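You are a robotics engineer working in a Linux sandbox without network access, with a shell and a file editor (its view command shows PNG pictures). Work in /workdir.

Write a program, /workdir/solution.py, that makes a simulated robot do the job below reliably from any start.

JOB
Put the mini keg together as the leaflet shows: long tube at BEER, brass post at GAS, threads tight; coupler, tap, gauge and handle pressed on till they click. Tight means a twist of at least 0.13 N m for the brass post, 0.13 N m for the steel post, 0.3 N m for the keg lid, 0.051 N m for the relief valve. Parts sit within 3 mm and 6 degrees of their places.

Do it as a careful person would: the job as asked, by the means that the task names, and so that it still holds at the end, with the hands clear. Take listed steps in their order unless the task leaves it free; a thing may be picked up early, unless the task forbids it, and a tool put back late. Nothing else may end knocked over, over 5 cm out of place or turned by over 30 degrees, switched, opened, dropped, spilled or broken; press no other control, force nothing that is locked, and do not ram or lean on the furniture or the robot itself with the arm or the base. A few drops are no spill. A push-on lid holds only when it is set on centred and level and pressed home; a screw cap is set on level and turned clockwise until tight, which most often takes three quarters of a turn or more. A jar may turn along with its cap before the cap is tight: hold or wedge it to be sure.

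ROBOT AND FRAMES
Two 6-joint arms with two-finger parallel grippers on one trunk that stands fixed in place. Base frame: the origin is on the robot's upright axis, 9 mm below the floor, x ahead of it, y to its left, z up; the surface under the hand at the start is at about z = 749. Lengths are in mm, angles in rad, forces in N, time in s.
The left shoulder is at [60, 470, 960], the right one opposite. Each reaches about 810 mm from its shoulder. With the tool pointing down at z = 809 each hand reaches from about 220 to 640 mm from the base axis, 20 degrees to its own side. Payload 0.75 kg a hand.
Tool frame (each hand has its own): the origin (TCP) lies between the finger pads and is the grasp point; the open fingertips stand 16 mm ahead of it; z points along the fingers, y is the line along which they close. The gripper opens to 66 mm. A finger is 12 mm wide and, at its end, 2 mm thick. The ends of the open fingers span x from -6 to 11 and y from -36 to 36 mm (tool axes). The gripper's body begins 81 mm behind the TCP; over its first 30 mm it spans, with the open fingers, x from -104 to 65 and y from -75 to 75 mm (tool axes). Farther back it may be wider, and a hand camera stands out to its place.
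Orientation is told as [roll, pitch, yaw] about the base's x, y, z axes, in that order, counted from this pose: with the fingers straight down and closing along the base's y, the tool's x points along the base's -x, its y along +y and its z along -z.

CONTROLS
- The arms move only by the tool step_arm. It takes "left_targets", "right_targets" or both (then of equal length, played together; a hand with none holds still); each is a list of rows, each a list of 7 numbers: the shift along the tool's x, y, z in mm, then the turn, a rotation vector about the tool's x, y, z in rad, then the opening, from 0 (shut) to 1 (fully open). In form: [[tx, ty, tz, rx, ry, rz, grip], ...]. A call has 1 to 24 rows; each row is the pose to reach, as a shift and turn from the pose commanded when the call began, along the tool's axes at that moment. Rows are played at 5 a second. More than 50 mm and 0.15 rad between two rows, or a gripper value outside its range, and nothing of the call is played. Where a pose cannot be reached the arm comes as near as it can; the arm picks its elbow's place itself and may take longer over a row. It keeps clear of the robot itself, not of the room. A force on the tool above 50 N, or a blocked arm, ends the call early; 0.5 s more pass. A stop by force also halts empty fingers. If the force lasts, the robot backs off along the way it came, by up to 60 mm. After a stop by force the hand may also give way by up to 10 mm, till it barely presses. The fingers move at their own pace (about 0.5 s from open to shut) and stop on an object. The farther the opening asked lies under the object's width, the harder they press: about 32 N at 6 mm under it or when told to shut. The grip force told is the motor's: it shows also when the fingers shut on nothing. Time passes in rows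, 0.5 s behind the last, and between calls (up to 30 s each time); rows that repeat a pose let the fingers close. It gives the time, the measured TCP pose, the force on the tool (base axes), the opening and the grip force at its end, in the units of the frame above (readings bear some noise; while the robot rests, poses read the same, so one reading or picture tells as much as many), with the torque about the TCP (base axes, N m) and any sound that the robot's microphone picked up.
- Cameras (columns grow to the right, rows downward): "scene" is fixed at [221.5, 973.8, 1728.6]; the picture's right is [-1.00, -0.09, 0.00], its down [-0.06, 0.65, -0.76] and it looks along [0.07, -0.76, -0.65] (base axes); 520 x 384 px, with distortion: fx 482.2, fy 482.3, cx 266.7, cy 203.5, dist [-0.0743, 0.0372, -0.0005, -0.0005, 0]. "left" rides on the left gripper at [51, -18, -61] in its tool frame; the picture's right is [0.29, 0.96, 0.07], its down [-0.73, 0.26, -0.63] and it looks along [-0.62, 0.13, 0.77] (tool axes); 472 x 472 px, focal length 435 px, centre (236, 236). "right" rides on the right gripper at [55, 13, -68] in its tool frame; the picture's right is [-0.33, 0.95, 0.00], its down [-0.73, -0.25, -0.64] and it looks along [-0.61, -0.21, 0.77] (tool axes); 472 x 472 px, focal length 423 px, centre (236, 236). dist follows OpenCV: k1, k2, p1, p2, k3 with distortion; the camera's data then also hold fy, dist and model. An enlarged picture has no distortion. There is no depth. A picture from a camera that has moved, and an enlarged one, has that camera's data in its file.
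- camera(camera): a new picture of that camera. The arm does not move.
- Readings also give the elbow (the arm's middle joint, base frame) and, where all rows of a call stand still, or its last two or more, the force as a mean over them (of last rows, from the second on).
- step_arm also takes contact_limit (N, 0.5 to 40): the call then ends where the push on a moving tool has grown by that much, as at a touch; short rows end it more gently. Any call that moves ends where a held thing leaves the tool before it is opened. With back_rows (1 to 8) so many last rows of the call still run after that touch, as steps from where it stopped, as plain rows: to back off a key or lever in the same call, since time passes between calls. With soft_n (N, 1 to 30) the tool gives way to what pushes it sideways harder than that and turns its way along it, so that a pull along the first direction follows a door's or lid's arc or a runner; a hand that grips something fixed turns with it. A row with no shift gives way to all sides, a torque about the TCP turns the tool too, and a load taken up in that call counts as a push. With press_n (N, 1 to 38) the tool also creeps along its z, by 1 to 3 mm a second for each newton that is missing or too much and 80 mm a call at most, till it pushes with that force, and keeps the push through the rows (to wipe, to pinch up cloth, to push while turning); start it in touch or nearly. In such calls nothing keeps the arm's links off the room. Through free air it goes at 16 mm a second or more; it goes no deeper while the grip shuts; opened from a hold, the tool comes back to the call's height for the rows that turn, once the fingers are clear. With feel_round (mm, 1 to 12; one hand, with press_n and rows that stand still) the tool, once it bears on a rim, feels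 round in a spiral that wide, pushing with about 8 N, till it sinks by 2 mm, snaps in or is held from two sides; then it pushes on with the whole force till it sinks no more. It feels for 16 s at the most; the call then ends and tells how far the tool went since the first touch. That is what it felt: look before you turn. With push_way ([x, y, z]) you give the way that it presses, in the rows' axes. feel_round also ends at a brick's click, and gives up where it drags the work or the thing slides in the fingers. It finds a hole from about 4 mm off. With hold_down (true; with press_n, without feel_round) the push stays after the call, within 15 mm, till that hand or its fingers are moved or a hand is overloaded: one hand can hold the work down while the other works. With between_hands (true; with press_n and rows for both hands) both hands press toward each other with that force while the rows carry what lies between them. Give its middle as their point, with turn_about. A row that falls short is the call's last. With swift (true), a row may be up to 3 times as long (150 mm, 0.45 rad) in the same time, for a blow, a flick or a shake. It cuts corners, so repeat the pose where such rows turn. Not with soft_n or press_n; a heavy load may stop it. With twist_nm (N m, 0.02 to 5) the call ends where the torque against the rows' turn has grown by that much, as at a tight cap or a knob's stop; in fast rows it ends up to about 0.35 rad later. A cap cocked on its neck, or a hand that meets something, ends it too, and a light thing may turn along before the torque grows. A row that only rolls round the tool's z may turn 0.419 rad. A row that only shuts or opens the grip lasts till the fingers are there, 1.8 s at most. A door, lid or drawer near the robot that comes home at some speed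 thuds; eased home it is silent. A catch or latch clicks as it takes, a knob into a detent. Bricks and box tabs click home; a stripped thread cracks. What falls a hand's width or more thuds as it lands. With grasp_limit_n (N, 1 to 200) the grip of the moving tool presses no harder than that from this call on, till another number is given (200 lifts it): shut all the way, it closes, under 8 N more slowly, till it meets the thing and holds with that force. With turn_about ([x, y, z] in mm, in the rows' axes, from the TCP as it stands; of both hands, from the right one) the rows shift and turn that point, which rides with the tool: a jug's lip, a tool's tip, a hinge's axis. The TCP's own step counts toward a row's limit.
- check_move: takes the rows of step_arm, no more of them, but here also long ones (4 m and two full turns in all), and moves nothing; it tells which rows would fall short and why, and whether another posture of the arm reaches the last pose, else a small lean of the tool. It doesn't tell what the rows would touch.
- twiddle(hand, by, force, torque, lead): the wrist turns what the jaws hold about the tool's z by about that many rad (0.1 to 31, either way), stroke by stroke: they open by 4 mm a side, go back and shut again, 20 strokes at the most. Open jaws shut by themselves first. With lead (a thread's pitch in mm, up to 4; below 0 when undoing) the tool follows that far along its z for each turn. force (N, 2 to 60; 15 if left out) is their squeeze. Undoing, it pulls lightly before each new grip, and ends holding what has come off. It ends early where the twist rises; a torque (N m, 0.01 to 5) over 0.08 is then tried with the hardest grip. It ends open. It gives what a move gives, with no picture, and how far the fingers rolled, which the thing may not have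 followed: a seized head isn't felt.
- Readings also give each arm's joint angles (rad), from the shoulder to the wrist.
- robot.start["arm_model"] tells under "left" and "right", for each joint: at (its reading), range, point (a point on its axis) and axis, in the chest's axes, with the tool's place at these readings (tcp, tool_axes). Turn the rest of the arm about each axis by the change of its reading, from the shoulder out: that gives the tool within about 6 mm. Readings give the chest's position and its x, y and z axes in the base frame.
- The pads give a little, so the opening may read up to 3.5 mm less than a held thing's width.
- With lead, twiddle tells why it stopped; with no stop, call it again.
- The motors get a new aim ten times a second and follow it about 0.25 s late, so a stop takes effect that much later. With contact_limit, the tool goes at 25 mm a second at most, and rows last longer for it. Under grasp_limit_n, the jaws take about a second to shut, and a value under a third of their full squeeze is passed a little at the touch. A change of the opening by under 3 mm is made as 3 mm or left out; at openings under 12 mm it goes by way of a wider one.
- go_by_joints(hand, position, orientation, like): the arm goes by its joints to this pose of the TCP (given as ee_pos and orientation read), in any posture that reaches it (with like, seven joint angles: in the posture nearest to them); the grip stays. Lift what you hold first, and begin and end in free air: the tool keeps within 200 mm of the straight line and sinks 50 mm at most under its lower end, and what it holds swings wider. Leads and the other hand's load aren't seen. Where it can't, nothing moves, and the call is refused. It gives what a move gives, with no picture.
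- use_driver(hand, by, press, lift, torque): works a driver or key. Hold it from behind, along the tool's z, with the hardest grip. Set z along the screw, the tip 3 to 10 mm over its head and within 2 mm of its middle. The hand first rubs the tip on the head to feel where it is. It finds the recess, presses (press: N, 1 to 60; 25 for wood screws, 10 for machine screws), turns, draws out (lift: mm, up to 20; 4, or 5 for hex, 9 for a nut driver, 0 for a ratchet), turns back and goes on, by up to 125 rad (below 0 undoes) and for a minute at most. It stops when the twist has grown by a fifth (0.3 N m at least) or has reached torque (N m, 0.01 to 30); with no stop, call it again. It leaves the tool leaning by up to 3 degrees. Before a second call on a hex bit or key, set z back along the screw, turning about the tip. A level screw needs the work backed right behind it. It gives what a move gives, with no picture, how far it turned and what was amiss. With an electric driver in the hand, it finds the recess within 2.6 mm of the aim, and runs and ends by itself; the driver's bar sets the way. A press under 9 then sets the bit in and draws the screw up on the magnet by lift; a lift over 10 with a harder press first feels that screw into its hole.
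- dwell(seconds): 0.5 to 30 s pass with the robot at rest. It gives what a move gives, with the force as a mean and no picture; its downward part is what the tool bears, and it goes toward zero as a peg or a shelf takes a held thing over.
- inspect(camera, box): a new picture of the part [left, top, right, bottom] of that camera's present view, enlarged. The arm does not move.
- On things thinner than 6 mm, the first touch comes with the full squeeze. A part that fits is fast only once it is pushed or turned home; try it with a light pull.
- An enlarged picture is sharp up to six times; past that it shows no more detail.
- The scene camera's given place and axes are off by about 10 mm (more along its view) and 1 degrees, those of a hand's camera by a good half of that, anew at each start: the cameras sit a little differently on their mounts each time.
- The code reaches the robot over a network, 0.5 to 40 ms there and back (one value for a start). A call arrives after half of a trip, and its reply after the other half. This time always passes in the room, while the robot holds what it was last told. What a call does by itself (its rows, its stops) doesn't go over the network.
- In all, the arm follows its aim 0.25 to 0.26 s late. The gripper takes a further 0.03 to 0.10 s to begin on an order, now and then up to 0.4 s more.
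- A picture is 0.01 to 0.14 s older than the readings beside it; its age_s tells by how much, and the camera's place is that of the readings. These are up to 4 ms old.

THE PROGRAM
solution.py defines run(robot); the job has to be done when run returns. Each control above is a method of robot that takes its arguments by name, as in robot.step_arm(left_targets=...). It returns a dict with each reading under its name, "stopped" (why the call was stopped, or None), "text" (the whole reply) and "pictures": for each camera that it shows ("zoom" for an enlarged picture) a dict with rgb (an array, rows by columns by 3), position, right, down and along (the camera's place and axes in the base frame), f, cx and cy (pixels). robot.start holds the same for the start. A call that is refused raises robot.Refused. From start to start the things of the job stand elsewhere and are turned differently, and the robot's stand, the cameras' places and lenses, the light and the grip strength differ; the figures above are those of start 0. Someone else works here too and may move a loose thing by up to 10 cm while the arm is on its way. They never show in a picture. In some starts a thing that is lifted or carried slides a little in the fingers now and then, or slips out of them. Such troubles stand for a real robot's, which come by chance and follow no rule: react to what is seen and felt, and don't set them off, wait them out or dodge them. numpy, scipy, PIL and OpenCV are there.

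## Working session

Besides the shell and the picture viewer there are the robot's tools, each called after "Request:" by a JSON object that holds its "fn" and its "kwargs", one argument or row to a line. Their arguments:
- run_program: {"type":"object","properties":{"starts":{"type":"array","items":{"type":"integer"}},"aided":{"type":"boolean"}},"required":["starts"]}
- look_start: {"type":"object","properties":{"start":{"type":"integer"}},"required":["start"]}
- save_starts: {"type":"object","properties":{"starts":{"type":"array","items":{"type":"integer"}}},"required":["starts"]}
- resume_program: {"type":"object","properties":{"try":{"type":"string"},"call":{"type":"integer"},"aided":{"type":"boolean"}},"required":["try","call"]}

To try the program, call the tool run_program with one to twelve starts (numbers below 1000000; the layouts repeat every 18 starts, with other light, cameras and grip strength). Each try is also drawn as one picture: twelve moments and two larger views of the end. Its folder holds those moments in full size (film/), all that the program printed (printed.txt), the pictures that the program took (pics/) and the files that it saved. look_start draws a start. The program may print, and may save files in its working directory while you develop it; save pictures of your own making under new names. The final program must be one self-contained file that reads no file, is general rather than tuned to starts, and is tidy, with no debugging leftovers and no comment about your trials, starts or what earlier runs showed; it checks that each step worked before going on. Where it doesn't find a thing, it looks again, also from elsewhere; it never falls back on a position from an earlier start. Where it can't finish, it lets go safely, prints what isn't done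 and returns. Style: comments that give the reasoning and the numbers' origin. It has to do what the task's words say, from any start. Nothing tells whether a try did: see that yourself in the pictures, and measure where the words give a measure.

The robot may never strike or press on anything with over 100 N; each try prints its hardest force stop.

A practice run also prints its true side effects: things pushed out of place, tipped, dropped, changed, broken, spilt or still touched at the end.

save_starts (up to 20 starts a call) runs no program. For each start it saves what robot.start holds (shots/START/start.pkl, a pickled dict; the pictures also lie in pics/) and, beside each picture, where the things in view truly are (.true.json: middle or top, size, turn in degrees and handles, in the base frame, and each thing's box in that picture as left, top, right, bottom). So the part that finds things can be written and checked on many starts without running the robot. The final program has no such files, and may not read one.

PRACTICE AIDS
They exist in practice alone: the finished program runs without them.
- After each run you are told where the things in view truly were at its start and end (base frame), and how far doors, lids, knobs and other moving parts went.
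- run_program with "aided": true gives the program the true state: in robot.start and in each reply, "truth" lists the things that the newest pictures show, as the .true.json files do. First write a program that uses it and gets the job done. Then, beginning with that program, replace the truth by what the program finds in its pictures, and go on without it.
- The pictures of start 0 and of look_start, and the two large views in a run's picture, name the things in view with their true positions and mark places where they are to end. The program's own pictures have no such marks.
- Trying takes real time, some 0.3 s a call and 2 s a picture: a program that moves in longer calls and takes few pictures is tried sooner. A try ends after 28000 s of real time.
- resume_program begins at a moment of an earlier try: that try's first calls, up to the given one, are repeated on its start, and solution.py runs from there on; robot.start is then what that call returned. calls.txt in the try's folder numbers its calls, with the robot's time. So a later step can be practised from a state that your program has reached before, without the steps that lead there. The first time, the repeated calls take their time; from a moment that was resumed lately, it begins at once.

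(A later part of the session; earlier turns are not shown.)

```bash
cd /workdir && cat src/62_looking.py src/65_handling.py
```

```text
# ---------------------------------------------------------------------------
# Finding things: where to look from, and what to make of the pictures.
# ---------------------------------------------------------------------------
def park(arm):
    """Fold the arm back over its own side of the table, where the other never comes."""
    home = np.array([-0.15 * arm.sign, -0.55, 2.0, 0, 1.3, 0])
    if norm((arm.joints - home)[:3]) > 0.1:
        arm.travel(home, rest=0)


def other_arm(arm):
    return next(other for other in arm.room.arms if other is not arm)


def arms_near(room, point):
    return sorted(room.arms, key=lambda arm: norm(arm.shoulder - point))


def free_arm(room, point):
    """The nearer arm with an empty hand, once the other is out of its way."""
    arm = next(arm for arm in arms_near(room, point) if not arm.held)
    park(other_arm(arm))
    return arm


def viewpoint(arm, point, elevation, ignore, beside, far):
    """A posture from which the camera sees the point, best at right angles to another line of sight."""
    room, other = arm.room, other_arm(arm)
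    elevations = np.unique(np.clip(elevation + np.array([-0.45, -0.2, 0, 0.25, 0.55]), 0.15, 1.5))
    choices = np.array(list(itertools.product(far + np.array([0, 80, 180, 310]), SPINS, elevations)))
    rays = direction(choices[:, 1], choices[:, 2]).T
    sight = point + rays[:, None] * np.linspace(25, choices[:, 0], 25).T[..., None]
    sight = np.concatenate([sight, np.zeros(sight.shape[:2] + (1,))], -1)
    theirs = other.balls(other.joints)[0]
    gaps = np.minimum(room.clearance(sight, [*ignore, *room.unknown, "table"], 25.0),
                      (cdist(sight[:, 1:].reshape(-1, 4)[:, :3], theirs[:, :3]) - theirs[:, 3]).reshape(len(sight), -1).min(1))
    costs = (25 - gaps) / 8 + choices[:, 0] / 300 + 2 * np.abs(choices[:, 2] - elevation)
    if beside is not None:
        costs += 4 * (rays @ unit(beside)) ** 2
    rolls = turns_about_z(SPINS[::2]) @ inv(arm.mount)
    tools = np.array([aimed(arm, eye, point, 0) @ arm.mount for eye in sight[:, -1, :3]])[:, None] @ rolls
    joints = arm.chain.solutions(tools)
    costs = costs[:, None, None] + 0.25 * norm(joints - arm.joints)
    usable = (leeway(joints) > 0.08) & (np.abs(joints[..., 4]) > 0.4)
    joints = joints[usable][np.argsort(costs[usable])]
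    for first in range(0, len(joints), 100):
        clear = np.flatnonzero(arm.clearance(joints[first:first + 100], opening=WIDEST) > 40)
        if len(clear):
            return joints[first + clear[0]]
    raise Trouble(f"the {arm.side} camera has no view of the work")


def watch(arm, point, elevation, ignore, beside=None, far=170.0):
    arm.opening = WIDEST
    arm.travel(viewpoint(arm, point, elevation, ignore, beside, far))


def calibrate(room):
    calibration, keg = Calibration(room), room.keg
    with room.unsurveyed():
        for arm in room.arms:
            park(arm)
            if calibration.see_fingers(arm) < 0.5:
                watch(arm, np.array([350, 300 * arm.sign, room.table]), 1.3, [], far=400)  # against another background
                calibration.see_fingers(arm)
        for arm in room.arms:
            for x, y, elevation in ((450, 0, 1.0), (380, -150, 1.2), (380, 150, 1.2), (550, 0, 1.3), (450, 330, 1.1), (450, -330, 1.1)):
                if not calibration.sightings[arm]:
                    guess = np.array([x, y, keg.place[2]]) if calibration.first_guess is None else keg.place + [0, y / 6, 0]
                    watch(arm, guess, elevation, [keg], far=430)
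                    calibration.see_keg(arm, keg)
            if not calibration.sightings[arm]:
                raise Trouble("the keg is not found")
            for joints in calibration.views(arm, keg, 12):
                with contextlib.suppress(Trouble):
                    arm.travel(joints)
                    calibration.see_keg(arm, keg)
            park(arm)
    misfit = calibration.residuals(calibration.values).std()  # about 0.8 when all is well
    log("cal", room.scale, room.table, keg.place, misfit, [len(s) for s in calibration.sightings.values()])
    if misfit > 1.8 or min(map(len, calibration.sightings.values())) < 9:
        raise Trouble("the views of the keg disagree")


def refit_keg(room, pictures, reach=8.0):
    """Follow the keg, which slides a little when it is worked on. Gives whether it was seen."""
    keg = room.keg
    fit = locate(pictures, keg.shape, keg.T, reach, spread([reach, reach, 0.01], [1e-4, 1e-4, reach / 100]),
                 room.solids(keg.place, [keg]))
    log("  keg", fit.score, fit.count, difference(fit.T, keg.T)[[0, 1, 5]])
    if fit.score > 0.5:
        room.move_keg(pose(rz(heading(fit.T[:3, 0])), np.r_[fit.T[:2, 3], keg.place[2]]))
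    return fit.score > 0.5


def find_keg(room):
    """Look at the keg where it was; if it is not there, search from farther and farther."""
    keg, beside = room.keg, None
    for far in (280, 400, 450, 500):
        arm = free_arm(room, keg.place)
        watch(arm, keg.place, 1.1, [keg, *room.fitted], beside, far)
        picture = arm.look(keg.place, far)
        beside = (picture.eye - keg.place) * [1, 1, 0]
        fit = spot_keg(room, picture)
        if fit.score > 0.4:
            room.move_keg(pose(rz(heading(fit.T[:3, 0])), picture.on_level(picture.project(fit.T[:3, 3]), keg.place[2])))
        if refit_keg(room, [picture]):
            return
    raise Trouble("the keg is not found")


def close_ups(room, point, span, ignore, far):
    """Two pictures of a place, from directions as different as can be."""
    arm, pictures = free_arm(room, point), []
    for _ in range(2):
        watch(arm, point, 0.9, ignore, pictures[0].eye - point if pictures else None, far)
        pictures.append(arm.look(point, span))
    return pictures


def allot(missing, finds):
    """Give each missing part the best fit of its kind that no better fit overlaps."""
    chosen = {}
    for name, fit in sorted(finds, key=lambda find: -find[1].score):
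        part = next((part for part in missing if part.name == name and part not in chosen), None)
        if part and not any(overlap(part, fit.T, other, theirs.T) for other, theirs in chosen.items()):
            chosen[part] = fit
    return chosen


def overlap(part, T, other, theirs):
    return cdist(apply(T, part.skin[::20]), apply(theirs, other.skin[::20])).min(1).mean() < 9 or (
        cdist(apply(T, part.skin[::20]), apply(theirs, other.skin[::20])).min(0).mean() < 9)


def survey(room):
    """Map the table, and find the loose parts whose places are not known."""
    pictures = []
    for arm in room.arms:
        park(arm)
    with room.unsurveyed():
        for arm in room.arms:
            for x, y in ((330, 540), (330, 320), (330, 100), (600, 100), (600, 320), (600, 540)):
                scatter = np.r_[room.chance.uniform(-40, 40, 2), 0]  # another survey sees behind other things
                watch(arm, np.array([x, y * arm.sign, room.table]) + scatter, 1.5, room.things, far=430)
                pictures.append(arm.look())
            park(arm)
        plan = TableMap(room, pictures)
        room.forget(*room.holders, room.backdrop, *(part for part in room.loose if not on_grid(plan.covered | plan.by_keg, part.centre)))
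        room.top, room.backdrop = plan.top, Thing("backdrop", [Backdrop(plan.behind)], at(0, 0, room.table))
        room.holders = list(filter(plan.find_holder, (Thing(name, sized(name, room.scale)) for name in ("rack", "board"))))
        room.things += [room.backdrop, *room.holders]
        # Each spot is the point under it, how far round it to search, and the picture's middle height and span.
        spots = []
        for holder in room.holders:
            places, look = (SLOTS, (7, 75, 190)) if holder.name == "rack" else ((-66, 0, 66), (36, 20, 140))
            spots += [(apply(holder.T, EX * x * room.scale), *look) for x in places]
        spots += [(foot, 30, 15, 140) for foot in plan.spots()]
        spots += [(apply(room.keg.T, 55 * direction(angle, 0)), 40, 15, 160) for angle in SPINS[3::6]]
        missing = [part for part in room.loose if part not in room.things]
        finds, chosen = [], {}
        for foot, reach, height, span in spots:
            sure = [part for part, fit in chosen.items() if fit.score > SURE]
            if len(sure) == len(missing):
                break
            with contextlib.suppress(Trouble):
                views = close_ups(room, foot + EZ * height, span, room.loose + room.holders, 320)
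                log("SPOT", foot.tolist(), reach)
                for part in {part.name: part for part in missing}.values():
                    fit = recognise(room, views, part, foot, reach)
                    if fit.score > LIKELY and not any(overlap(part, fit.T, other, other.T)
                                                      for other in room.loose + room.fitted if other not in missing):
                        log("   ", part.name, fit.score, np.array(fit.parts), apply(fit.T, part.middle))
                        finds.append((part.name, fit))
            chosen = allot(missing, finds)
    for part, fit in chosen.items():
        log("found", part.name, fit.score, apply(fit.T, part.middle), fit.T[2, :3])
        part.T = fit.T
        room.things.append(part)


def examine(room, part):
    """Measure a loose part's pose from near by. Gives whether it is where it was."""
    foot = np.r_[part.centre[:2], room.keg.place[2] if part.centre[2] > room.keg.place[2] else room.table]
    pictures = close_ups(room, part.centre, part.length + 70, [part], 170 + part.length / 2)
    fit = recognise(room, pictures, part, foot, 7 if part.name in RACKED and part.T[2, 2] > 0.9 else 22)
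    log("examine", part.name, fit.score, np.array(getattr(fit, "parts", 0)), difference(fit.T, part.T)[:3], fit.T[2, :3])
    if fit.score > LIKELY:
        part.T = fit.T
    else:
        room.forget(part)
    return fit.score > LIKELY
# ---------------------------------------------------------------------------
# Picking up, carrying and putting down.
# ---------------------------------------------------------------------------
def approach(arm, tool, joints, opening, back=BACK_OFF):
    """Come to the back-off pose of a grasp."""
    park(other_arm(arm))
    arm.opening = opening
    arm.travel(arm.chain.nearest(tool @ at(0, 0, -back), joints))


def close_in(arm, tool, tolerance=0.8):
    """Go in along the fingers, making sure of the aim before they pass the part."""
    arm.engaged = True
    arm.aim(tool @ at(0, 0, -18), PINCH, tool[:3, 2], tolerance)
    arm.glide(tool)
    log("   in", difference(arm.tool, tool)[:3])
    if norm(apply(arm.tool, PINCH) - apply(tool, PINCH)) > 6:
        raise Trouble(f"something is in the {arm.side} fingers' way")


def squeeze(arm, width, name, force=200):
    """Shut the fingers on something of that width. The soft seal is held by squashing it 4 mm."""
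    arm.grip(width - 4 if name == "seal" else 0, grasp_limit_n=force)
    log("squeeze", name, arm.width, width)
    if not -6 < arm.width - width < 3.5:
        raise Trouble(f"the fingers missed the {name}")


def let_go(arm, back=BACK_OFF):
    """Open the fingers and draw them back."""
    width, holding = arm.width, arm.held is not None
    if holding:
        arm.held.in_hand = arm.held = None
        for play in (-2, 2.5):  # ease off, then let it settle between the fingers: a quick release flicks a light part
            if width + play > arm.opening:
                arm.grip(width + play)
    if holding or arm.opening < width - 2:
        arm.grip(opening_for(width - 2))
    arm.engaged = False
    arm.line(arm.tool @ at(0, 0, -back), 8, 1)


def pick_up(room, part, move):
    arm = move.arm
    approach(arm, part.T @ move.grasp, move.postures[0], opening_for(move.width))
    # It may have been moved meanwhile.
    picture = arm.look(apply(part.T @ move.grasp, PINCH), 100)
    fit = locate([picture], part.shape, part.T, 5, spread([1, 1, 0.3], [0.01, 0.01, 0.03]), room.solids(part.centre, [part]))
    log("relook", fit.score, fit.count, difference(fit.T, part.T))
    if fit.score < 0.28 or norm(apply(fit.T, part.middle) - part.centre) > 4:
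        raise Trouble(f"the {part.name} is no longer where it was")
    part.T = fit.T
    close_in(arm, part.T @ move.grasp)
    squeeze(arm, move.width, part.name)
    part.in_hand, arm.held = inv(arm.tool) @ part.T, part
    part.in_hand[1, 3] -= apply(part.in_hand, EZ * apply(inv(part.in_hand), PINCH)[2])[1]  # the fingers centre it
    arm.line(shifted(arm.tool, EZ * LIFT), 8)
    arm.engaged = False


def lower(arm, tool, point, beyond):
    """Glide down to a pose, keeping a point of the tool on its line, and on by up to beyond till something holds it up."""
    goal, correction, wanted = apply(tool, point), np.zeros(3), np.inf
    for count in range(30):
        miss = apply(arm.tool, point) - goal
        # Sticking joints alone can hold the arm back by 4 mm, so it takes more to be believed where no seat is due.
        if miss[2] < 0.5 - beyond or miss[2] - wanted > (2.5 if miss[2] < 1.5 else 5):
            break
        if count and norm(miss[:2]) > 0.5:
            correction = np.clip(correction - 0.7 * miss * [1, 1, 0], -2, 2)
        wanted = min(wanted, miss[2]) - np.clip(min(miss[2], wanted), 2, 2 if miss[2] - wanted > 2.5 else 5 if count < 5 else 20)
        arm.glide(shifted(tool, correction + EZ * wanted))
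        log("   lower", apply(arm.tool, point) - goal, wanted, arm.force)
    return apply(arm.tool, point)[2] - goal[2]


def fit_in_hand(room, arm, pictures):
    """Measure how the part sits in the fingers, where it may have slid or swung about the pinch."""
    part, pinch = arm.held, apply(arm.tool, PINCH)
    others = room.solids(part.place, [part])
    for picture in pictures:
        cover_fingers(picture, room.arms, arm)
    best = Fit(part.T)
    for swung in (0, 0.2, -0.2, 0.4, -0.4, 0.6, -0.6, 0.8, -0.8):
        T = turned_about(part.T, rot(arm.tool[:3, 1] * swung), pinch)
        pivot = lever(pinch - T[:3, 3])
        fit = locate(pictures, part.shape, T, 10, pivot.T @ spread([2, 0.7, 2], [0.03, 0.06, 0.03], arm.tool[:3, :3]) @ pivot, others)
        if fit.score > best.score + 0.03:
            best = fit
        if best.score > 0.45:
            break
    log("  in hand", best.score, best.count, colour_match(pictures, part, best.T, others), difference(best.T, part.T), apply(inv(room.keg.T), best.T[:3, 3]) / room.scale)
    if best.score < 0.2 or part.name == "seal" and colour_match(pictures, part, best.T, others) < 0.3:
        raise Lost(f"the {part.name} is not seen in the fingers")
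    part.T, part.in_hand = best.T, inv(arm.tool) @ best.T


def keg_views(room, watcher, point, span):
    """A close picture of a point on the keg from each hand, the watcher's first, both set right by the keg itself."""
    keg = room.keg
    wide, near = [[arm.look(middle, size) for arm in (watcher, other_arm(watcher))]
                  for middle, size in (((point + keg.place) / 2, 230), (point, span))]
    if not refit_keg(room, wide):
        raise Trouble("the keg is no longer where it was")
    for pair in zip(wide, near):
        # What is left of a camera's error shifts keg and part alike, so the keg tells it.
        own = fit_outline(pair, keg.shape, keg.T, spread(0.5, 0.002), room.solids(keg.place, [keg]), (5, 3, 2, 1.3, 1))
        for picture in pair if own.score > 0.5 else ():
            picture.camera = keg.T @ inv(own.T) @ picture.camera
    return near


def put_down(room, part, move):
    arm = move.arm
    arm.travel(arm.chain.nearest(shifted(move.target, EZ * 30) @ inv(part.in_hand), move.postures[1]))
    pictures = [arm.look(part.centre, part.length + 50)]
    if abs(move.target[2, 2]) > 0.9:  # to be stood up it has to be upright, which one camera tells poorly
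        with contextlib.suppress(Trouble):
            watch(other_arm(arm), part.centre, 0.5, [part], pictures[0].eye - part.centre)
            pictures.append(other_arm(arm).look(part.centre, part.length + 50))
    fit_in_hand(room, arm, pictures)
    tool = workable(arm, move.target, 10)
    arm.engaged = True
    arm.aim(shifted(tool, EZ * 8), PINCH, -EZ, 2.0)
    lower(arm, tool, PINCH, 3)
    let_go(arm)


def workable(arm, target, rise):
    """The tool pose that brings the held part to the target, if the hand still fits there."""
    tool = target @ inv(arm.held.in_hand)
    joints = np.array([arm.reach(shifted(tool, EZ * height)) for height in (0, rise)])
    if arm.clearance(joints, [other_arm(arm)], opening_for(arm.width - 2)).min() < -1:
        raise Trouble(f"the {arm.held.name} has slid too far in the fingers")
    return tool


def bring(room, part, goals, rise):
    """Get the part into a hand that can take it to one of the goals. Gives that last move."""
    for _ in range(6):
        if part.in_hand is None and not (part in room.things and (part.perched or examine(room, part))):
            find_keg(room)
            survey(room)
            if not (part in room.things and examine(room, part)):
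                raise Trouble(f"the {part.name} is not found")
        part.perched = False
        move = Move(room, part, goals(), rise, part.shunned)
        if part.in_hand is None:
            part.shunned.append((move.arm, move.grasp))
            pick_up(room, part, move)
            part.shunned.pop()
        if move.final:
            return move
        put_down(room, part, move)
    raise Trouble(f"the {part.name} gets no nearer to its place")


def drag(room, thing, pinches, target, riders=()):
    """Slide and turn an upright thing toward the target, as far as one grasp allows."""
    way = difference(target, thing.T)
    count = int(max(norm(way[:3]) / 15, abs(way[5]) / 0.2)) + 1
    stations = [nudged(thing.T, way * share) for share in np.arange(1, count + 1) / count]
    grasps, widths = map(np.array, zip(*pinches))
    options = []
    for arm in room.arms:
        costs, postures = reach_costs(arm, thing.T @ grasps, opening_for(widths), 0, [] if riders else [thing], 30)
        costs += 2 + 2 * grasps[:, 2, 2]  # from above, a turn is the wrist's alone
        for index in np.flatnonzero(np.isfinite(costs)):
            path = np.vstack([postures[index], arm.chain.solutions(stations @ grasps[index])[:, int(postures[index, 4] < 0)]])
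            fine = (leeway(path[1:]) > 0.1) & (np.abs(path[1:, 4]) > 0.4) & (np.abs(np.diff(path, axis=0)).max(1) < 0.6)
            steps = np.minimum.accumulate(fine).sum()
            options.append((costs[index] + 6 * (1 - steps / count), steps, arm, index, path))
    for _, steps, arm, index, path in sorted(options, key=lambda option: option[0]):
        if steps and arm.clearance(path[:steps + 1], [thing, *riders, other_arm(arm)], opening_for(widths[index])).min() > 2:
            break
    else:
        raise Trouble(f"no grasp moves the {thing.name}")
    log("drag", thing.name, arm.side, way, steps, count, "tilt", np.arccos(-grasps[index][2, 2]))
    approach(arm, thing.T @ grasps[index], path[0], opening_for(widths[index]), 30)
    if not refit_keg(room, [arm.look()], 3):
        raise Trouble("the keg is no longer where it was")
    close_in(arm, thing.T @ grasps[index])
    squeeze(arm, widths[index], thing.name, 200 if riders else 12)
    start = arm.tool
    for share in np.arange(1, steps + 1) / count:
        # The keg is heavier than the payload, so it stays on the table; a slight pull upward eases it along.
        arm.haul(shifted(nudged(thing.T, way * share), EZ * (4 if riders else 0)) @ inv(thing.T) @ start)
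        log("   haul", difference(arm.tool, nudged(thing.T, way * share) @ inv(thing.T) @ start), arm.force, arm.torque)
    arm.relax()
    moved = arm.tool @ inv(start) @ thing.T
    let_go(arm, 30)
    return pose(rz(heading(moved[:3, 0])), np.r_[moved[:2, 3], thing.place[2]])
```

```bash
cd /workdir && cat exp/harness.py tools/build.py && ls exp runs && cat exp/e15.py
```

```text
# ===== DEV HARNESS =====
import pickle, io, time, base64, sys, zlib
np.set_printoptions(precision=3,suppress=True,linewidth=220)
_LOGF=None; SPY=None
def log(*a):
    global _LOGF
    if SPY is None: return
    if _LOGF is None: _LOGF=open('log.txt','w',buffering=1)
    print('#%d %.0f'%(SPY.n,SPY.clock),*[round(float(x),3) if isinstance(x,(float,np.floating)) else x for x in a],file=_LOGF)
class Spy:
    def __init__(s,robot,n=0):
        s.r=robot; s.start=robot.start; s.Refused=robot.Refused; s.n=n; s.calls=[]; s.truth={}; s.clock=robot.start.get('clock',0); s.note(robot.start); s.looks={}
    def note(s,r):
        k={}
        for t in r.get('truth') or []: k.setdefault(t['name'],[]).append(t)
        s.truth.update(k)
    def __getattr__(s,name):
        f=getattr(s.r,name)
        def call(**k):
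            s.n+=1
            r=f(**k); s.note(r); s.clock=r.get('clock',s.clock)
            s.calls.append((s.n,name,k,{a:(b if a!='pictures' else {c:{x:y for x,y in p.items() if x!='rgb'} for c,p in b.items()}) for a,b in r.items()}))
            known=('stopped','text','clock','truth','pictures','taken')
            ex={a:b for a,b in r.items() if a not in known and not a.startswith(('left_','right_','chest')) and 'joints allow' not in a}
            if r['stopped'] or (ex and name not in('inspect','check_move','camera')): log('  >>',name,r['stopped'],ex)
            return r
        return call
class _P(pickle.Pickler):
    def persistent_id(s,o):
        if isinstance(o,Spy): return 'SPY'
        if isinstance(o,type) and globals().get(o.__name__) is o and o.__module__==Spy.__module__: return o.__name__
        if isinstance(o,np.ndarray) and o.size>100000: return 'BIG'
class _U(pickle.Unpickler):
    def persistent_load(s,i): return np.zeros((472,472,3),np.uint8) if i=='BIG' else globals()[i]
def dumps(o):
    b=io.BytesIO(); _P(b,4).dump(o); return zlib.compress(b.getvalue())
def loads(b): return _U(io.BytesIO(zlib.decompress(b))).load()
def checkpoint(name,state):
    SPY.dwell(seconds=0.5)
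    open('ck_%s.pkl'%name.replace(' ','_'),'wb').write(dumps((SPY.n,state,SPY.truth))); log('CHECKPOINT',name,SPY.n)
_look=Arm.look
def _spy_look(s,*a,**k):
    p=_look(s,*a,**k); p.number=SPY.n
    SPY.looks[SPY.n]=dict(side=s.side,camera=p.camera,f=p.f,centre=p.centre,tool=s.tool,joints=s.joints,width=s.width,scale=s.room.scale,table=s.room.table,things=[(t.name,t.T,t.in_hand is not None) for t in s.room.things])
    return p
Arm.look=_spy_look
RESUME=None
def run(robot):
    global SPY
    SPY=Spy(robot); state=None; t0=time.process_time(); w0=time.time()
    if RESUME:
        SPY.n,state,tr=loads(base64.b64decode(RESUME)); SPY.truth={**tr,**SPY.truth}
    try: main(SPY,state)
    finally:
        pickle.dump((SPY.calls,SPY.looks),open('calls.pkl','wb')); print('calls',SPY.n,'clock',SPY.clock,'cpu %.0f'%(time.process_time()-t0),'wall %.0f'%(time.time()-w0))
#!/usr/bin/env python3
"""build.py exp/eN.py [checkpoint file] -> dev solution.py"""
import sys,glob,base64
s='\n\n'.join(open(f).read() for f in sorted(glob.glob('/workdir/src/*.py')))+'\n\n'+open('/workdir/exp/harness.py').read()
for a in sys.argv[1:]:
    s+='\nRESUME=%r\n'%base64.b64encode(open(a,'rb').read()) if a.endswith('.pkl') else '\n'+open(a).read()
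compile(s,'solution.py','exec'); open('/workdir/solution.py','w').write(s)
exp:
e1.py
e10.py
e11.py
e12.py
e13.py
e14.py
e15.py
e16.py
e17.py
e18.py
e19.py
e2.py
e20.py
e21.py
e22.py
e23.py
e24.py
e3.py
e4.py
e5.py
e6.py
e7.py
e8.py
e9.py
harness.py
kegobs.pkl
lay.pkl
lay.py
lib0.py

runs:
002_start1
003_start0
004_start0
005_start0
006_start0
007_start0
007_start7
008_start0
009_start0
009_start7
010_start0
012_start0
012_start7
013_start7
014_start7
015_start7
016_start7
017_start7
018_start0
021_start7
022_start3
022_start7
023_start7
024_start7
025_start7
026_start7
027_start7
028_start7
029_start7
030_start7
031_start7
032_start0
032_start1
032_start2
032_start3
032_start4
032_start5
032_start6
032_start7
032_start8
TN={'short tube':'short gas tube','long tube':'long dip tube','poppet':'poppet','brass post':'brass post','steel post':'steel post','seal':'lid seal','lid':'keg lid','valve':'relief valve','coupler':'gas coupler','tap':'beer tap','gauge':'pressure gauge','handle':'tap handle'}
def tr(robot,*names):
    for c in('scene','left','right')[:1]: robot.camera(camera=c)
    for n in names: log('TRUTH',n,[(t['centre'],t['yaw'],t['tilt'],t['foot_top_z']) for t in robot.truth.get(TN.get(n,n),[])])
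def seed(room,U):
    s=room.scale; k=[t for t in U if t['name']=='mini keg'][0]; off=room.keg.place-np.r_[k['centre'][:2],k['foot_top_z'][0]+KEG_HEIGHT*s]; room.parts={}
    for t in U:
        c=np.array(t['centre'])+off; n={v:k for k,v in TN.items()}.get(t['name'])
        if n:
            th=Thing(n,placed(SHAPES[n],np.eye(4),s),np.eye(4)); z=t['foot_top_z'][0]+off[2] if t['tilt']==0 else room.table
            th.foot=np.r_[c[:2],z]; th.T=at(*th.foot)@rest_poses(th)[0 if t['tilt']==0 else 1]; room.things.append(th); room.parts.setdefault(n,[]).append(th)
        elif t['name']!='mini keg': room.things.append(Thing(t['name'],[box(*t['size'][:2],t['size'][2]-(4 if 'board' in t['name'] else 0))],pose(rz(np.radians(t['yaw'])),np.r_[c[:2],room.table])))
def examine(a,t):
    room=a.room; pics=[]; mid=apply(t.T,t.middle)
    for k in range(2):
        watch(a,mid,0.9,[t],pics[0].eye-mid if pics else None); pics.append(a.look(mid,2*t.middle[2]+60))
    f=search_pose(pics,t,t.foot,20,room.solids([t])); t.T=f.T; log('examine',t.name,f.score,t.place,t.T[2,:3])
def fetch(a,t,x,entry,loose,force=200,want=None,anyspin=False):
    room=a.room; keg=room.keg; s=room.scale; park(other_arm(a)); examine(a,t); G=Grasps(t,s)
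    rise=50 if t.name!='long tube' else 60
    pc,pq=reach_costs(a,t.T@G.poses,opening_for(G.widths),rise,[t])
    best=None
    for sp in (SPINS if anyspin else [0]):
        seat=keg.T@pose(rz(sp),[x*s,0,loose*s])
        sc,sq=reach_costs(a,seat@G.poses,opening_for(G.widths-2),(entry-loose)*s+18,[t]); tot=pc+G.best_of_family(sc)+(0 if want is None else want(G))
        i=tot.argmin(); j=np.where(G.families==G.families[i],sc,np.inf).argmin()
        if best is None or tot[i]<best[0]: best=(tot[i],i,j,sq[j],seat)
    c,i,j,q,seat=best; log('plan',t.name,np.isfinite(pc).sum(),np.isfinite(sc).sum(),c,'tilt',G.tilts[i],G.widths[i],pq[i],q)
    assert np.isfinite(c)
    a.opening=opening_for(G.widths[i]); approach(a,t.T@G.poses[i],pq[i])
    f=locate([a.look(apply(t.T@G.poses[i],PINCH),90)],t.shape,t.T,5,spread([1,1,.4],[.01,.01,.03]),room.solids([t])); log('relook',f.score,difference(f.T,t.T)); t.T=f.T
    close_in(a,t.T@G.poses[i],0.8); take(a,t,G.widths[i]); a.line(shifted(a.tool,EZ*rise),8)
    goal=inv(keg.T)@seat@G.poses[j]@inv(G.poses[i]); goal[2,3]=entry*s; t.goal=goal
    a.travel(a.chain.nearest(keg.T@at(0,0,18)@goal@inv(t.in_hand),q)); mouth=apply(keg.T,goal[:3,3])
    watch(other_arm(a),mouth+5*EZ,0.4,[t,keg],(a.tool@a.mount)[:3,3]-mouth)
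    sight_fit(a,keg,mouth+15*EZ); hover(a,t); sight_fit(a,keg,mouth+8*EZ)
def hover(a,t,gap=3):
    keg=a.room.keg; a.aim(shifted(keg.T@t.goal,EZ*gap)@inv(t.in_hand),t.in_hand[:3,3],-EZ,0.4)
def sink(a,t,loose,over=2.5):
    keg=a.room.keg; s=a.room.scale; G=keg.T@t.goal
    if norm((t.place-G[:3,3])[:2])>.5: hover(a,t,2)
    z=keg.place[2]+loose*s; want=t.place[2]; n=0; off=np.zeros(3)
    while t.place[2]>z-4 and want>t.place[2]-over:
        want=min(want,t.place[2])-min(6 if n<4 else 25,max(t.place[2]-z,2)); T=shifted(G,off); T[2,3]=want; a.glide(T@inv(t.in_hand))
        e=(G[:3,3]-t.place)*[1,1,0]; off=np.clip(off+.7*e*(norm(e)>.5),-2,2)
        n+=1; log('sink',apply(inv(keg.T),t.place)/s,'lag',t.place[2]-want,a.force)
def leave(a,t):
    let_go(a); a.line(a.tool@at(0,0,-BACK_OFF),8,1); room=a.room
    if t not in room.fitted: room.fitted.append(t)
    seen(a,t)
def seen(a,t):
    room=a.room; keg=room.keg; mid=apply(t.T,t.middle) if 'tube' not in t.name else apply(keg.T,t.goal[:3,3])
    if 'tube' in t.name: t.T=keg.T@t.goal@at(0,0,1.93*room.scale-2*t.middle[2])
    W=[x.look(keg.place,230) for x in(other_arm(a),a)]; f=locate(W,keg.shape,keg.T,8,spread([2,2,.1],[1e-4,1e-4,.03]),room.solids([keg])); room.move_keg(f.T)
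    P=[x.look(mid,90) for x in(other_arm(a),a)]; f=locate(P,t.shape,t.T,12,spread([1,1,4],[.05,.05,.3]),room.solids([t])); t.T=f.T
    log('SEEN',t.name,f.score,apply(inv(keg.T),t.place)/room.scale,rotvec(inv(keg.T)@t.T)); tr(a.robot,t.name)
def top_grasp(a,t,tip_z,width,q5=-2.85,yaw=None):
    room=a.room; p=np.r_[apply(room.keg.T,t.goal[:3,3])[:2],t.place[2]+tip_z*room.scale+16]
    q=a.chain.solutions(pose(rz(yaw or 0)@DOWN,p))[0]
    if yaw is None: q[5]=q5
    T=a.chain.tool(q); a.opening=opening_for(width); a.travel(a.chain.nearest(T@at(0,0,-30),q)); close_in(a,T,0.6); return T
def roll(a,by,step=0.3,**k):
    q0=a.joints.copy(); t0=a.tool; r=a.roll(by,step,**k)
    log('roll',by,'got',a.joints[5]-q0[5],'lag',a.command[5]-a.joints[5],'moved',difference(a.tool,t0)[:3].round(1),'F',a.force,'Tz',a.torque[2],a.width); return r
def run_down(a,t,T,force,twist=0.06):
    for k in range(7):
        a.grip(0,grasp_limit_n=force); stop=roll(a,2.9-a.joints[5],0.3,twist_nm=twist); tr(a.robot,t.name)
        if stop: break
        a.grip(opening_for(a.width-2)); a.line(shifted(a.tool,EZ*18),9); close_in(a,T,.6)
def tighten(a,t,limit,n=12,step=.04):
    a.grip(0,grasp_limit_n=200)
    for i in range(n):
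        roll(a,step,step)
        if -a.torque[2]>limit: break
    tr(a.robot,t.name,'mini keg')
def off(a):
    a.grip(opening_for(a.width-2)); a.line(shifted(a.tool,EZ*40),8,1)
```

```bash
cd /workdir && cat exp/e7.py | head -220; cat exp/e22.py exp/e23.py
```

```text
def boot(robot):
    room=Room(); arms=[Arm(robot,s,room) for s in('left','right')]
    unknown=[Thing('clutter',[box(700,1500,190)],at(540,0,760)),Thing('back',[box(300,1500,290)],at(760,0,760))]
    room.things+=unknown
    cal=Calibration(room)
    for a in arms:
        park(a); log('fingers',cal.see_fingers(a),difference(a.mount,cal.mounts[a]))
    t=robot.truth['mini keg'][0]
    keg=Thing('keg',placed(SHAPES['keg'],np.eye(4),room.scale),pose(rz(np.radians(t['yaw'])),t['centre'][:2]+[740+KEG_HEIGHT*room.scale])); room.things.append(keg)
    for a in arms:
        for q in cal.views(a,keg,12):
            a.travel(q); cal.see_keg(a,keg)
        park(a)
    r=cal.residuals(cal.values); log('cal',room.scale,room.table,keg.place,r[45:].std()); log(cal.values[:40].reshape(2,20)*ARM_DOUBT)
    room.things.remove(unknown[0]); room.things.remove(unknown[1]); room.keg=keg; room.cal=cal
    return room
def bring(room,t,x,entry,loose,yaws=[0]):
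    keg=room.keg; s=room.scale
    while True:
        a=min(room.arms,key=lambda a:norm(a.shoulder-t.place)); park(other_arm(a)); examine(a,t)
        m=Move(room,t,[(keg.T@pose(rz(y),[x*s,0,loose*s]),abs(wrap(y))*.3) for y in yaws],(entry-loose)*s+18); a=m.arm; park(other_arm(a))
        a.opening=opening_for(m.width); approach(a,t.T@m.grasp,m.postures[0])
        f=locate([a.look(apply(t.T@m.grasp,PINCH),90)],t.shape,t.T,5,spread([1,1,.4],[.01,.01,.03]),room.solids([t])); log('relook',f.score,difference(f.T,t.T)); t.T=f.T
        close_in(a,t.T@m.grasp,0.8); take(a,t,m.width); a.line(shifted(a.tool,EZ*LIFT),8)
        t.goal=inv(keg.T)@m.target; z=t.goal[2,3]/s
        if m.final: t.goal[2,3]=entry*s
        a.travel(a.chain.nearest(keg.T@at(0,0,18)@t.goal@inv(t.in_hand),m.postures[1])); mouth=apply(keg.T,t.goal[:3,3])
        if z>-5:
            watch(other_arm(a),mouth+5*EZ,0.4,[t,keg],(a.tool@a.mount)[:3,3]-mouth); sight_fit(a,keg,mouth+25*EZ)
        hover(a,t)
        if m.final:
            sight_fit(a,keg,mouth+18*EZ); sink(a,t,z); leave(a,t); return a
        sink(a,t,z); let_go(a); a.line(a.tool@at(0,0,-BACK_OFF),8,1); t.foot=np.r_[apply(t.T,t.middle)[:2],room.table if z<-5 else keg.place[2]]
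def nearest_arm(room,t): return min(room.arms,key=lambda a:norm(a.shoulder-t.place))
def press(room,t,tip,width):
    a=nearest_arm(room,t); park(other_arm(a)); keg=room.keg; s=room.scale
    y=heading(t.T[:3,0])+(0 if t.name=='gauge' else np.pi/2); turn=0 if t.name=='handle' else wrap(heading(keg.T[:3,0])-heading(t.T[:3,0]))
    y=min((y,y+np.pi),key=lambda y:abs(a.chain.solutions(pose(rz(y+turn/2)@DOWN,t.place))[0][5]))
    T=top_grasp(a,t,tip,width*s,yaw=y); watch(other_arm(a),t.place+5*EZ,0.3,[t,keg],(a.tool@a.mount)[:3,3]-t.place); a.grip(0,grasp_limit_n=200); log('turn',turn,a.width)
    T=nudged(T,np.r_[0,0,0,0,0,turn]); a.glide(T); tr(a.robot,t.name); checkpoint('pre'+t.name,room)
    for d in np.arange(2,32,2):
        a.glide(shifted(T,-EZ*d)); log('press',d,difference(a.tool,T),a.force,a.reply.get('heard'))
        if a.force[2]>36: break
    other_arm(a).look(t.place,100); a.glide(shifted(T,EZ*(a.tool-T)[2,3])); off(a); seen(a,t); checkpoint('on'+t.name,room)
def main(robot,room):
    L,R=room.arms; P=room.parts; s=room.scale; z=4.4
    t=P['valve'][0]; bring(room,t,0,z+23.95,z+19); checkpoint('valve',room); park(R)
    T=top_grasp(L,t,5,18*s); run_down(L,t,T,6,.05); checkpoint('valvesnug',room); tighten(L,t,1,14); off(L)
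    for n,x,entry,loose,tip,w in(('coupler',-PORT,33.95,18,16,26.45),('tap',PORT,33.95,18,16,26.45),('gauge',-PORT,0,0,28,17.14),('handle',PORT,0,0,45,23)):
        t=P[n][0]
        if not entry: entry=apply(inv(room.keg.T),P['tap'][0].place)[2]/s+53.64; loose=entry-8
        bring(room,t,x,entry,loose,SPINS if n in POINTED else [0]); checkpoint(n,room); press(room,t,tip,w)
def bear(a,T,force):
    here=shifted(T,EZ*(a.tool-T)[2,3]); goal=a.chain.nearest(here,a.joints)
    levers=(here[2,3]-a.chain.tool(goal+1e-3*np.eye(6))[:,2,3])
    way=np.where(abs(levers)>.05,np.sign(levers),a.way)
    a.hop(goal-a.lead-a.lag(goal,way)+a.lag(goal,a.way)+force*levers/300)
def push(room,t,top,opening,yaw=None,limit=36):
    a=nearest_arm(room,t); keg=room.keg; s=room.scale
    if yaw is None: yaw=heading(t.T[:3,0])+np.pi/2
    y=min((yaw,yaw+np.pi),key=lambda y:abs(a.chain.solutions(pose(rz(y)@DOWN,t.place))[0][5]))
    T=pose(rz(y)@DOWN,np.r_[apply(keg.T,t.goal[:3,3])[:2],t.place[2]+top*s])@at(-3.2,0,-16); q=a.chain.solutions(T)[0]
    park(other_arm(a)); a.opening=opening; a.travel(a.chain.nearest(T@at(0,0,-35),q)); watch(other_arm(a),t.place+5*EZ,0.3,[t,keg],(a.tool@a.mount)[:3,3]-t.place); close_in(a,T,.6); log('width',a.width,a.force)
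    for f in np.arange(0,70,4):
        bear(a,T,f); log('push',f,difference(a.tool,T),a.force,a.width,a.reply.get('heard'))
        if a.force[2]>limit: break
    other_arm(a).look(t.place+25*EZ,120); bear(a,T,0); a.line(shifted(T,EZ*40),8,1); seen(a,t); checkpoint('on'+t.name,room)
def refoot(robot,room,t):
    tr(robot,t.name,'mini keg'); k=robot.truth['mini keg'][0]; t.foot=np.r_[np.array(robot.truth[TN[t.name]][0]['centre'][:2])+room.keg.place[:2]-k['centre'][:2],room.table]; t.T=at(*t.foot)@rest_poses(t)[1]
def turn(room,t,tip,width):
    a=nearest_arm(room,t); park(other_arm(a)); keg=room.keg; s=room.scale
    y=heading(t.T[:3,0])+(0 if t.name=='gauge' else np.pi/2); turn=wrap(heading(keg.T[:3,0])-heading(t.T[:3,0]))
    y=min((y,y+np.pi),key=lambda y:abs(a.chain.solutions(pose(rz(y+turn/2)@DOWN,t.place))[0][5]))
    T=top_grasp(a,t,tip,width*s,yaw=y); a.grip(0,grasp_limit_n=12); log('turn',turn,a.width)
    roll(a,-turn,.2); t.T=t.T@pose(rz(turn)); off(a); tr(a.robot,t.name,'mini keg')
def main(robot,room):
    L,R=room.arms; P=room.parts; s=room.scale
    t=P['coupler'][0]; t.T[:3,:3]=room.keg.T[:3,:3]; push(room,t,43.09,13*s)
    for n,x,top,w in(('gauge',-PORT,53.3,8),('handle',PORT,62.93,5)):
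        t=P[n][0]; refoot(robot,room,t); entry=16.5+53.64; loose=entry-10
        bring(room,t,x,entry,loose,SPINS if n in POINTED else [0]); checkpoint(n,room)
        if n=='gauge': turn(room,t,28,17.14)
        push(room,t,top,w)
```

```bash
cd /workdir && cat exp/e16.py exp/e17.py exp/e18.py exp/e19.py exp/e20.py exp/e21.py
```

```text
def main(robot,room):
    for a in room.arms: a.signs=np.array([-a.sign, 1, 1, -a.sign, 1, -a.sign])
    room.things.insert(0,Room().things[0]); room.fitted=[]; del room.cal
    seed(room,LAY[7]+[dict(name='leaflet',centre=[714,-179,859],size=[435,199,275],yaw=-89)]); L,R=room.arms; P=room.parts
    for n,k,x,entry,loose in (('short tube',0,-PORT,11.18,-5),('long tube',0,PORT,11.18,-99),('poppet',0,-PORT,13.1,8.3),('poppet',1,PORT,13.1,8.3),('brass post',0,-PORT,33.5,7),('steel post',0,PORT,33.5,7)):
        t=P[n][k]; fetch(L,t,x,entry,loose); sink(L,t,loose); leave(L,t); checkpoint(n+str(k),room)
def goj(a,c):
    a.command=c.copy(); T=a.ideal.tool(c)
    a.read(a.robot.go_by_joints(hand=a.side, position=T[:3, 3].tolist(), like=np.insert(c * a.signs, 2, 0).tolist(),orientation=Rotation.from_matrix(T[:3, :3] @ DOWN).as_euler("xyz").tolist()))
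def rows(a,cs):
    a.step(a.ideal.tool(np.array(cs))); a.command=cs[-1].copy()
def main(robot,room):
    room=Room(); L,a=[Arm(robot,s,room) for s in('left','right')]
    q0=a.chain.postures(pose(rz(0.45)@DOWN,[400,-150,1060]))[0]; park(L); a.travel(q0); rng=np.random.default_rng(0); goj(a,q0); out={}
    D=np.array([15,55,30,18,22,15])*1e-3; W=D*[0,0,0,1,1,0]; S=D*[0,1,0,0,0,0]
    for name,d in(('all',D),('wrist',W),('shoulder',S)):
        for how in('goj','rows','slow'):
            E=[]; t0=robot.clock
            for i in range(9):
                c=q0+rng.uniform(-1,1,6)*.004*(d!=0)
                if how=='goj': goj(a,c-d); goj(a,c)
                elif how=='rows': rows(a,[c-d]*3+[c]*2)
                else: rows(a,[c-d]*2+[c-d*t for t in(.6,.4,.25,.15,.07,0,0)])
                E.append(a.joints-c)
            E=np.array(E[1:]); out[name,how]=E
            print(name,how,(E.mean(0)*1e3).round(1),(E.std(0)*1e3).round(1),(E@a.chain.rates(q0,EZ*20).T).std(0).round(2),round((robot.clock-t0)/9,1))
    pickle.dump(out,open('out.pkl','wb'))
def goj(a,c):
    a.command=c.copy(); T=a.ideal.tool(c)
    try: a.read(a.robot.go_by_joints(hand=a.side, position=T[:3, 3].tolist(), like=np.insert(c * a.signs, 2, 0).tolist(),orientation=Rotation.from_matrix(T[:3, :3] @ DOWN).as_euler("xyz").tolist()))
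    except a.robot.Refused as e: print('REFUSED',e)
def main(robot,room):
    a,R=room.arms; t=a.held; keg=room.keg; s=room.scale; tip=t.in_hand[:3,3]
    a.line(shifted(a.tool,EZ*5),4,1); q0=a.joints.copy(); rng=np.random.default_rng(0); print(q0); print(a.chain.rates(q0,tip).round())
    for d in ([15,55,30,18,22,15],[10,48,22,12,15,0],[8,42,16,8,10,0],[12,0,0,14,18,0],[12,0,25,14,18,0]):
        d=np.array(d)*1e-3; E=[]; t0=robot.clock
        for i in range(9):
            c=q0+rng.uniform(-1,1,6)*.002
            goj(a,c-d); p=t.place.copy(); goj(a,c); E.append(a.joints-c)
        E=np.array(E[1:]); print(d*1e3,(p-t.place).round(1),(E.mean(0)*1e3).round(1),(E.std(0)*1e3).round(1),(E@a.chain.rates(q0,tip).T).std(0).round(2),round((robot.clock-t0)/9,1))
    d=np.array([15,55,30,18,22,15])*1e-3; off=np.zeros(3); G=keg.T@t.goal@inv(t.in_hand)
    for i in range(3):
        c=a.chain.nearest(shifted(G,off+EZ*3),q0); goj(a,c-d); goj(a,c); miss=G[:3,3]+EZ*3-a.tool[:3,3]; off+=miss*(1 if i==0 else .6); print('miss',miss)
    for z in(-1,-5,-10,-15,-19,-23,-27,-30):
        goj(a,a.chain.nearest(shifted(G,off+EZ*z),q0)); print(z,a.tool[:3,3]-G[:3,3],a.force,robot.clock)
    tr(robot,'steel post'); print(robot.truth['steel post'])
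def main(robot,room):
    def snap():
        robot.inspect(camera='right',box=[166,166,306,306]); r=robot.camera(camera='left'); print([(t['centre'],t['tilt'],t['foot_top_z']) for t in r['truth'] if t['name'] in('poppet','long dip tube')])
    snap()
    for w in(8,12,13,16,22):
        r=robot.step_arm(left_targets=[[0,0,0,0,0,0,w/66]]*2); print(w,r['left_grip_width'],r['left_grasp_force'],r.get('heard')); snap()
def main(robot,room):
    L,R=room.arms; P=room.parts; s=room.scale
    t=P['seal'][0]; fetch(R,t,0,16.87,2.5,force=2); R.glide(shifted(R.tool,-EZ*4)); [x.look(t.place,110) for x in room.arms]; leave(R,t); checkpoint('seal',room)
    t=P['lid'][0]; fetch(L,t,0,16.87,6); sink(L,t,4); leave(L,t); checkpoint('lid',room); park(R)
    T=top_grasp(L,t,5,55.6*s); run_down(L,t,T,12,.1); checkpoint('lidsnug',room); tighten(L,t,.45); off(L); watch(R,t.place,.5,[t,room.keg]); seen(L,t); checkpoint('lidtight',room)
    z=apply(inv(room.keg.T),t.place)[2]/s
    t=P['valve'][0]; fetch(L,t,0,z+23.95,z+19); sink(L,t,z+19); leave(L,t); checkpoint('valve',room); park(R)
    T=top_grasp(L,t,5,18*s); run_down(L,t,T,6,.05); checkpoint('valvesnug',room); tighten(L,t,1,14); off(L)
def main(robot,room):
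    L,R=room.arms; P=room.parts; s=room.scale
    t=P['lid'][0]; park(R)
    T=top_grasp(L,t,5,55.6*s); run_down(L,t,T,12,.1); checkpoint('lidsnug',room); tighten(L,t,.45); off(L); watch(R,t.place,.5,[t,room.keg]); seen(L,t); checkpoint('lidtight',room)
    z=apply(inv(room.keg.T),t.place)[2]/s
    t=P['valve'][0]; fetch(L,t,0,z+23.95,z+19); sink(L,t,z+19); leave(L,t); checkpoint('valve',room); park(R)
    T=top_grasp(L,t,5,18*s); run_down(L,t,T,6,.05); checkpoint('valvesnug',room); tighten(L,t,1,14); off(L)
```

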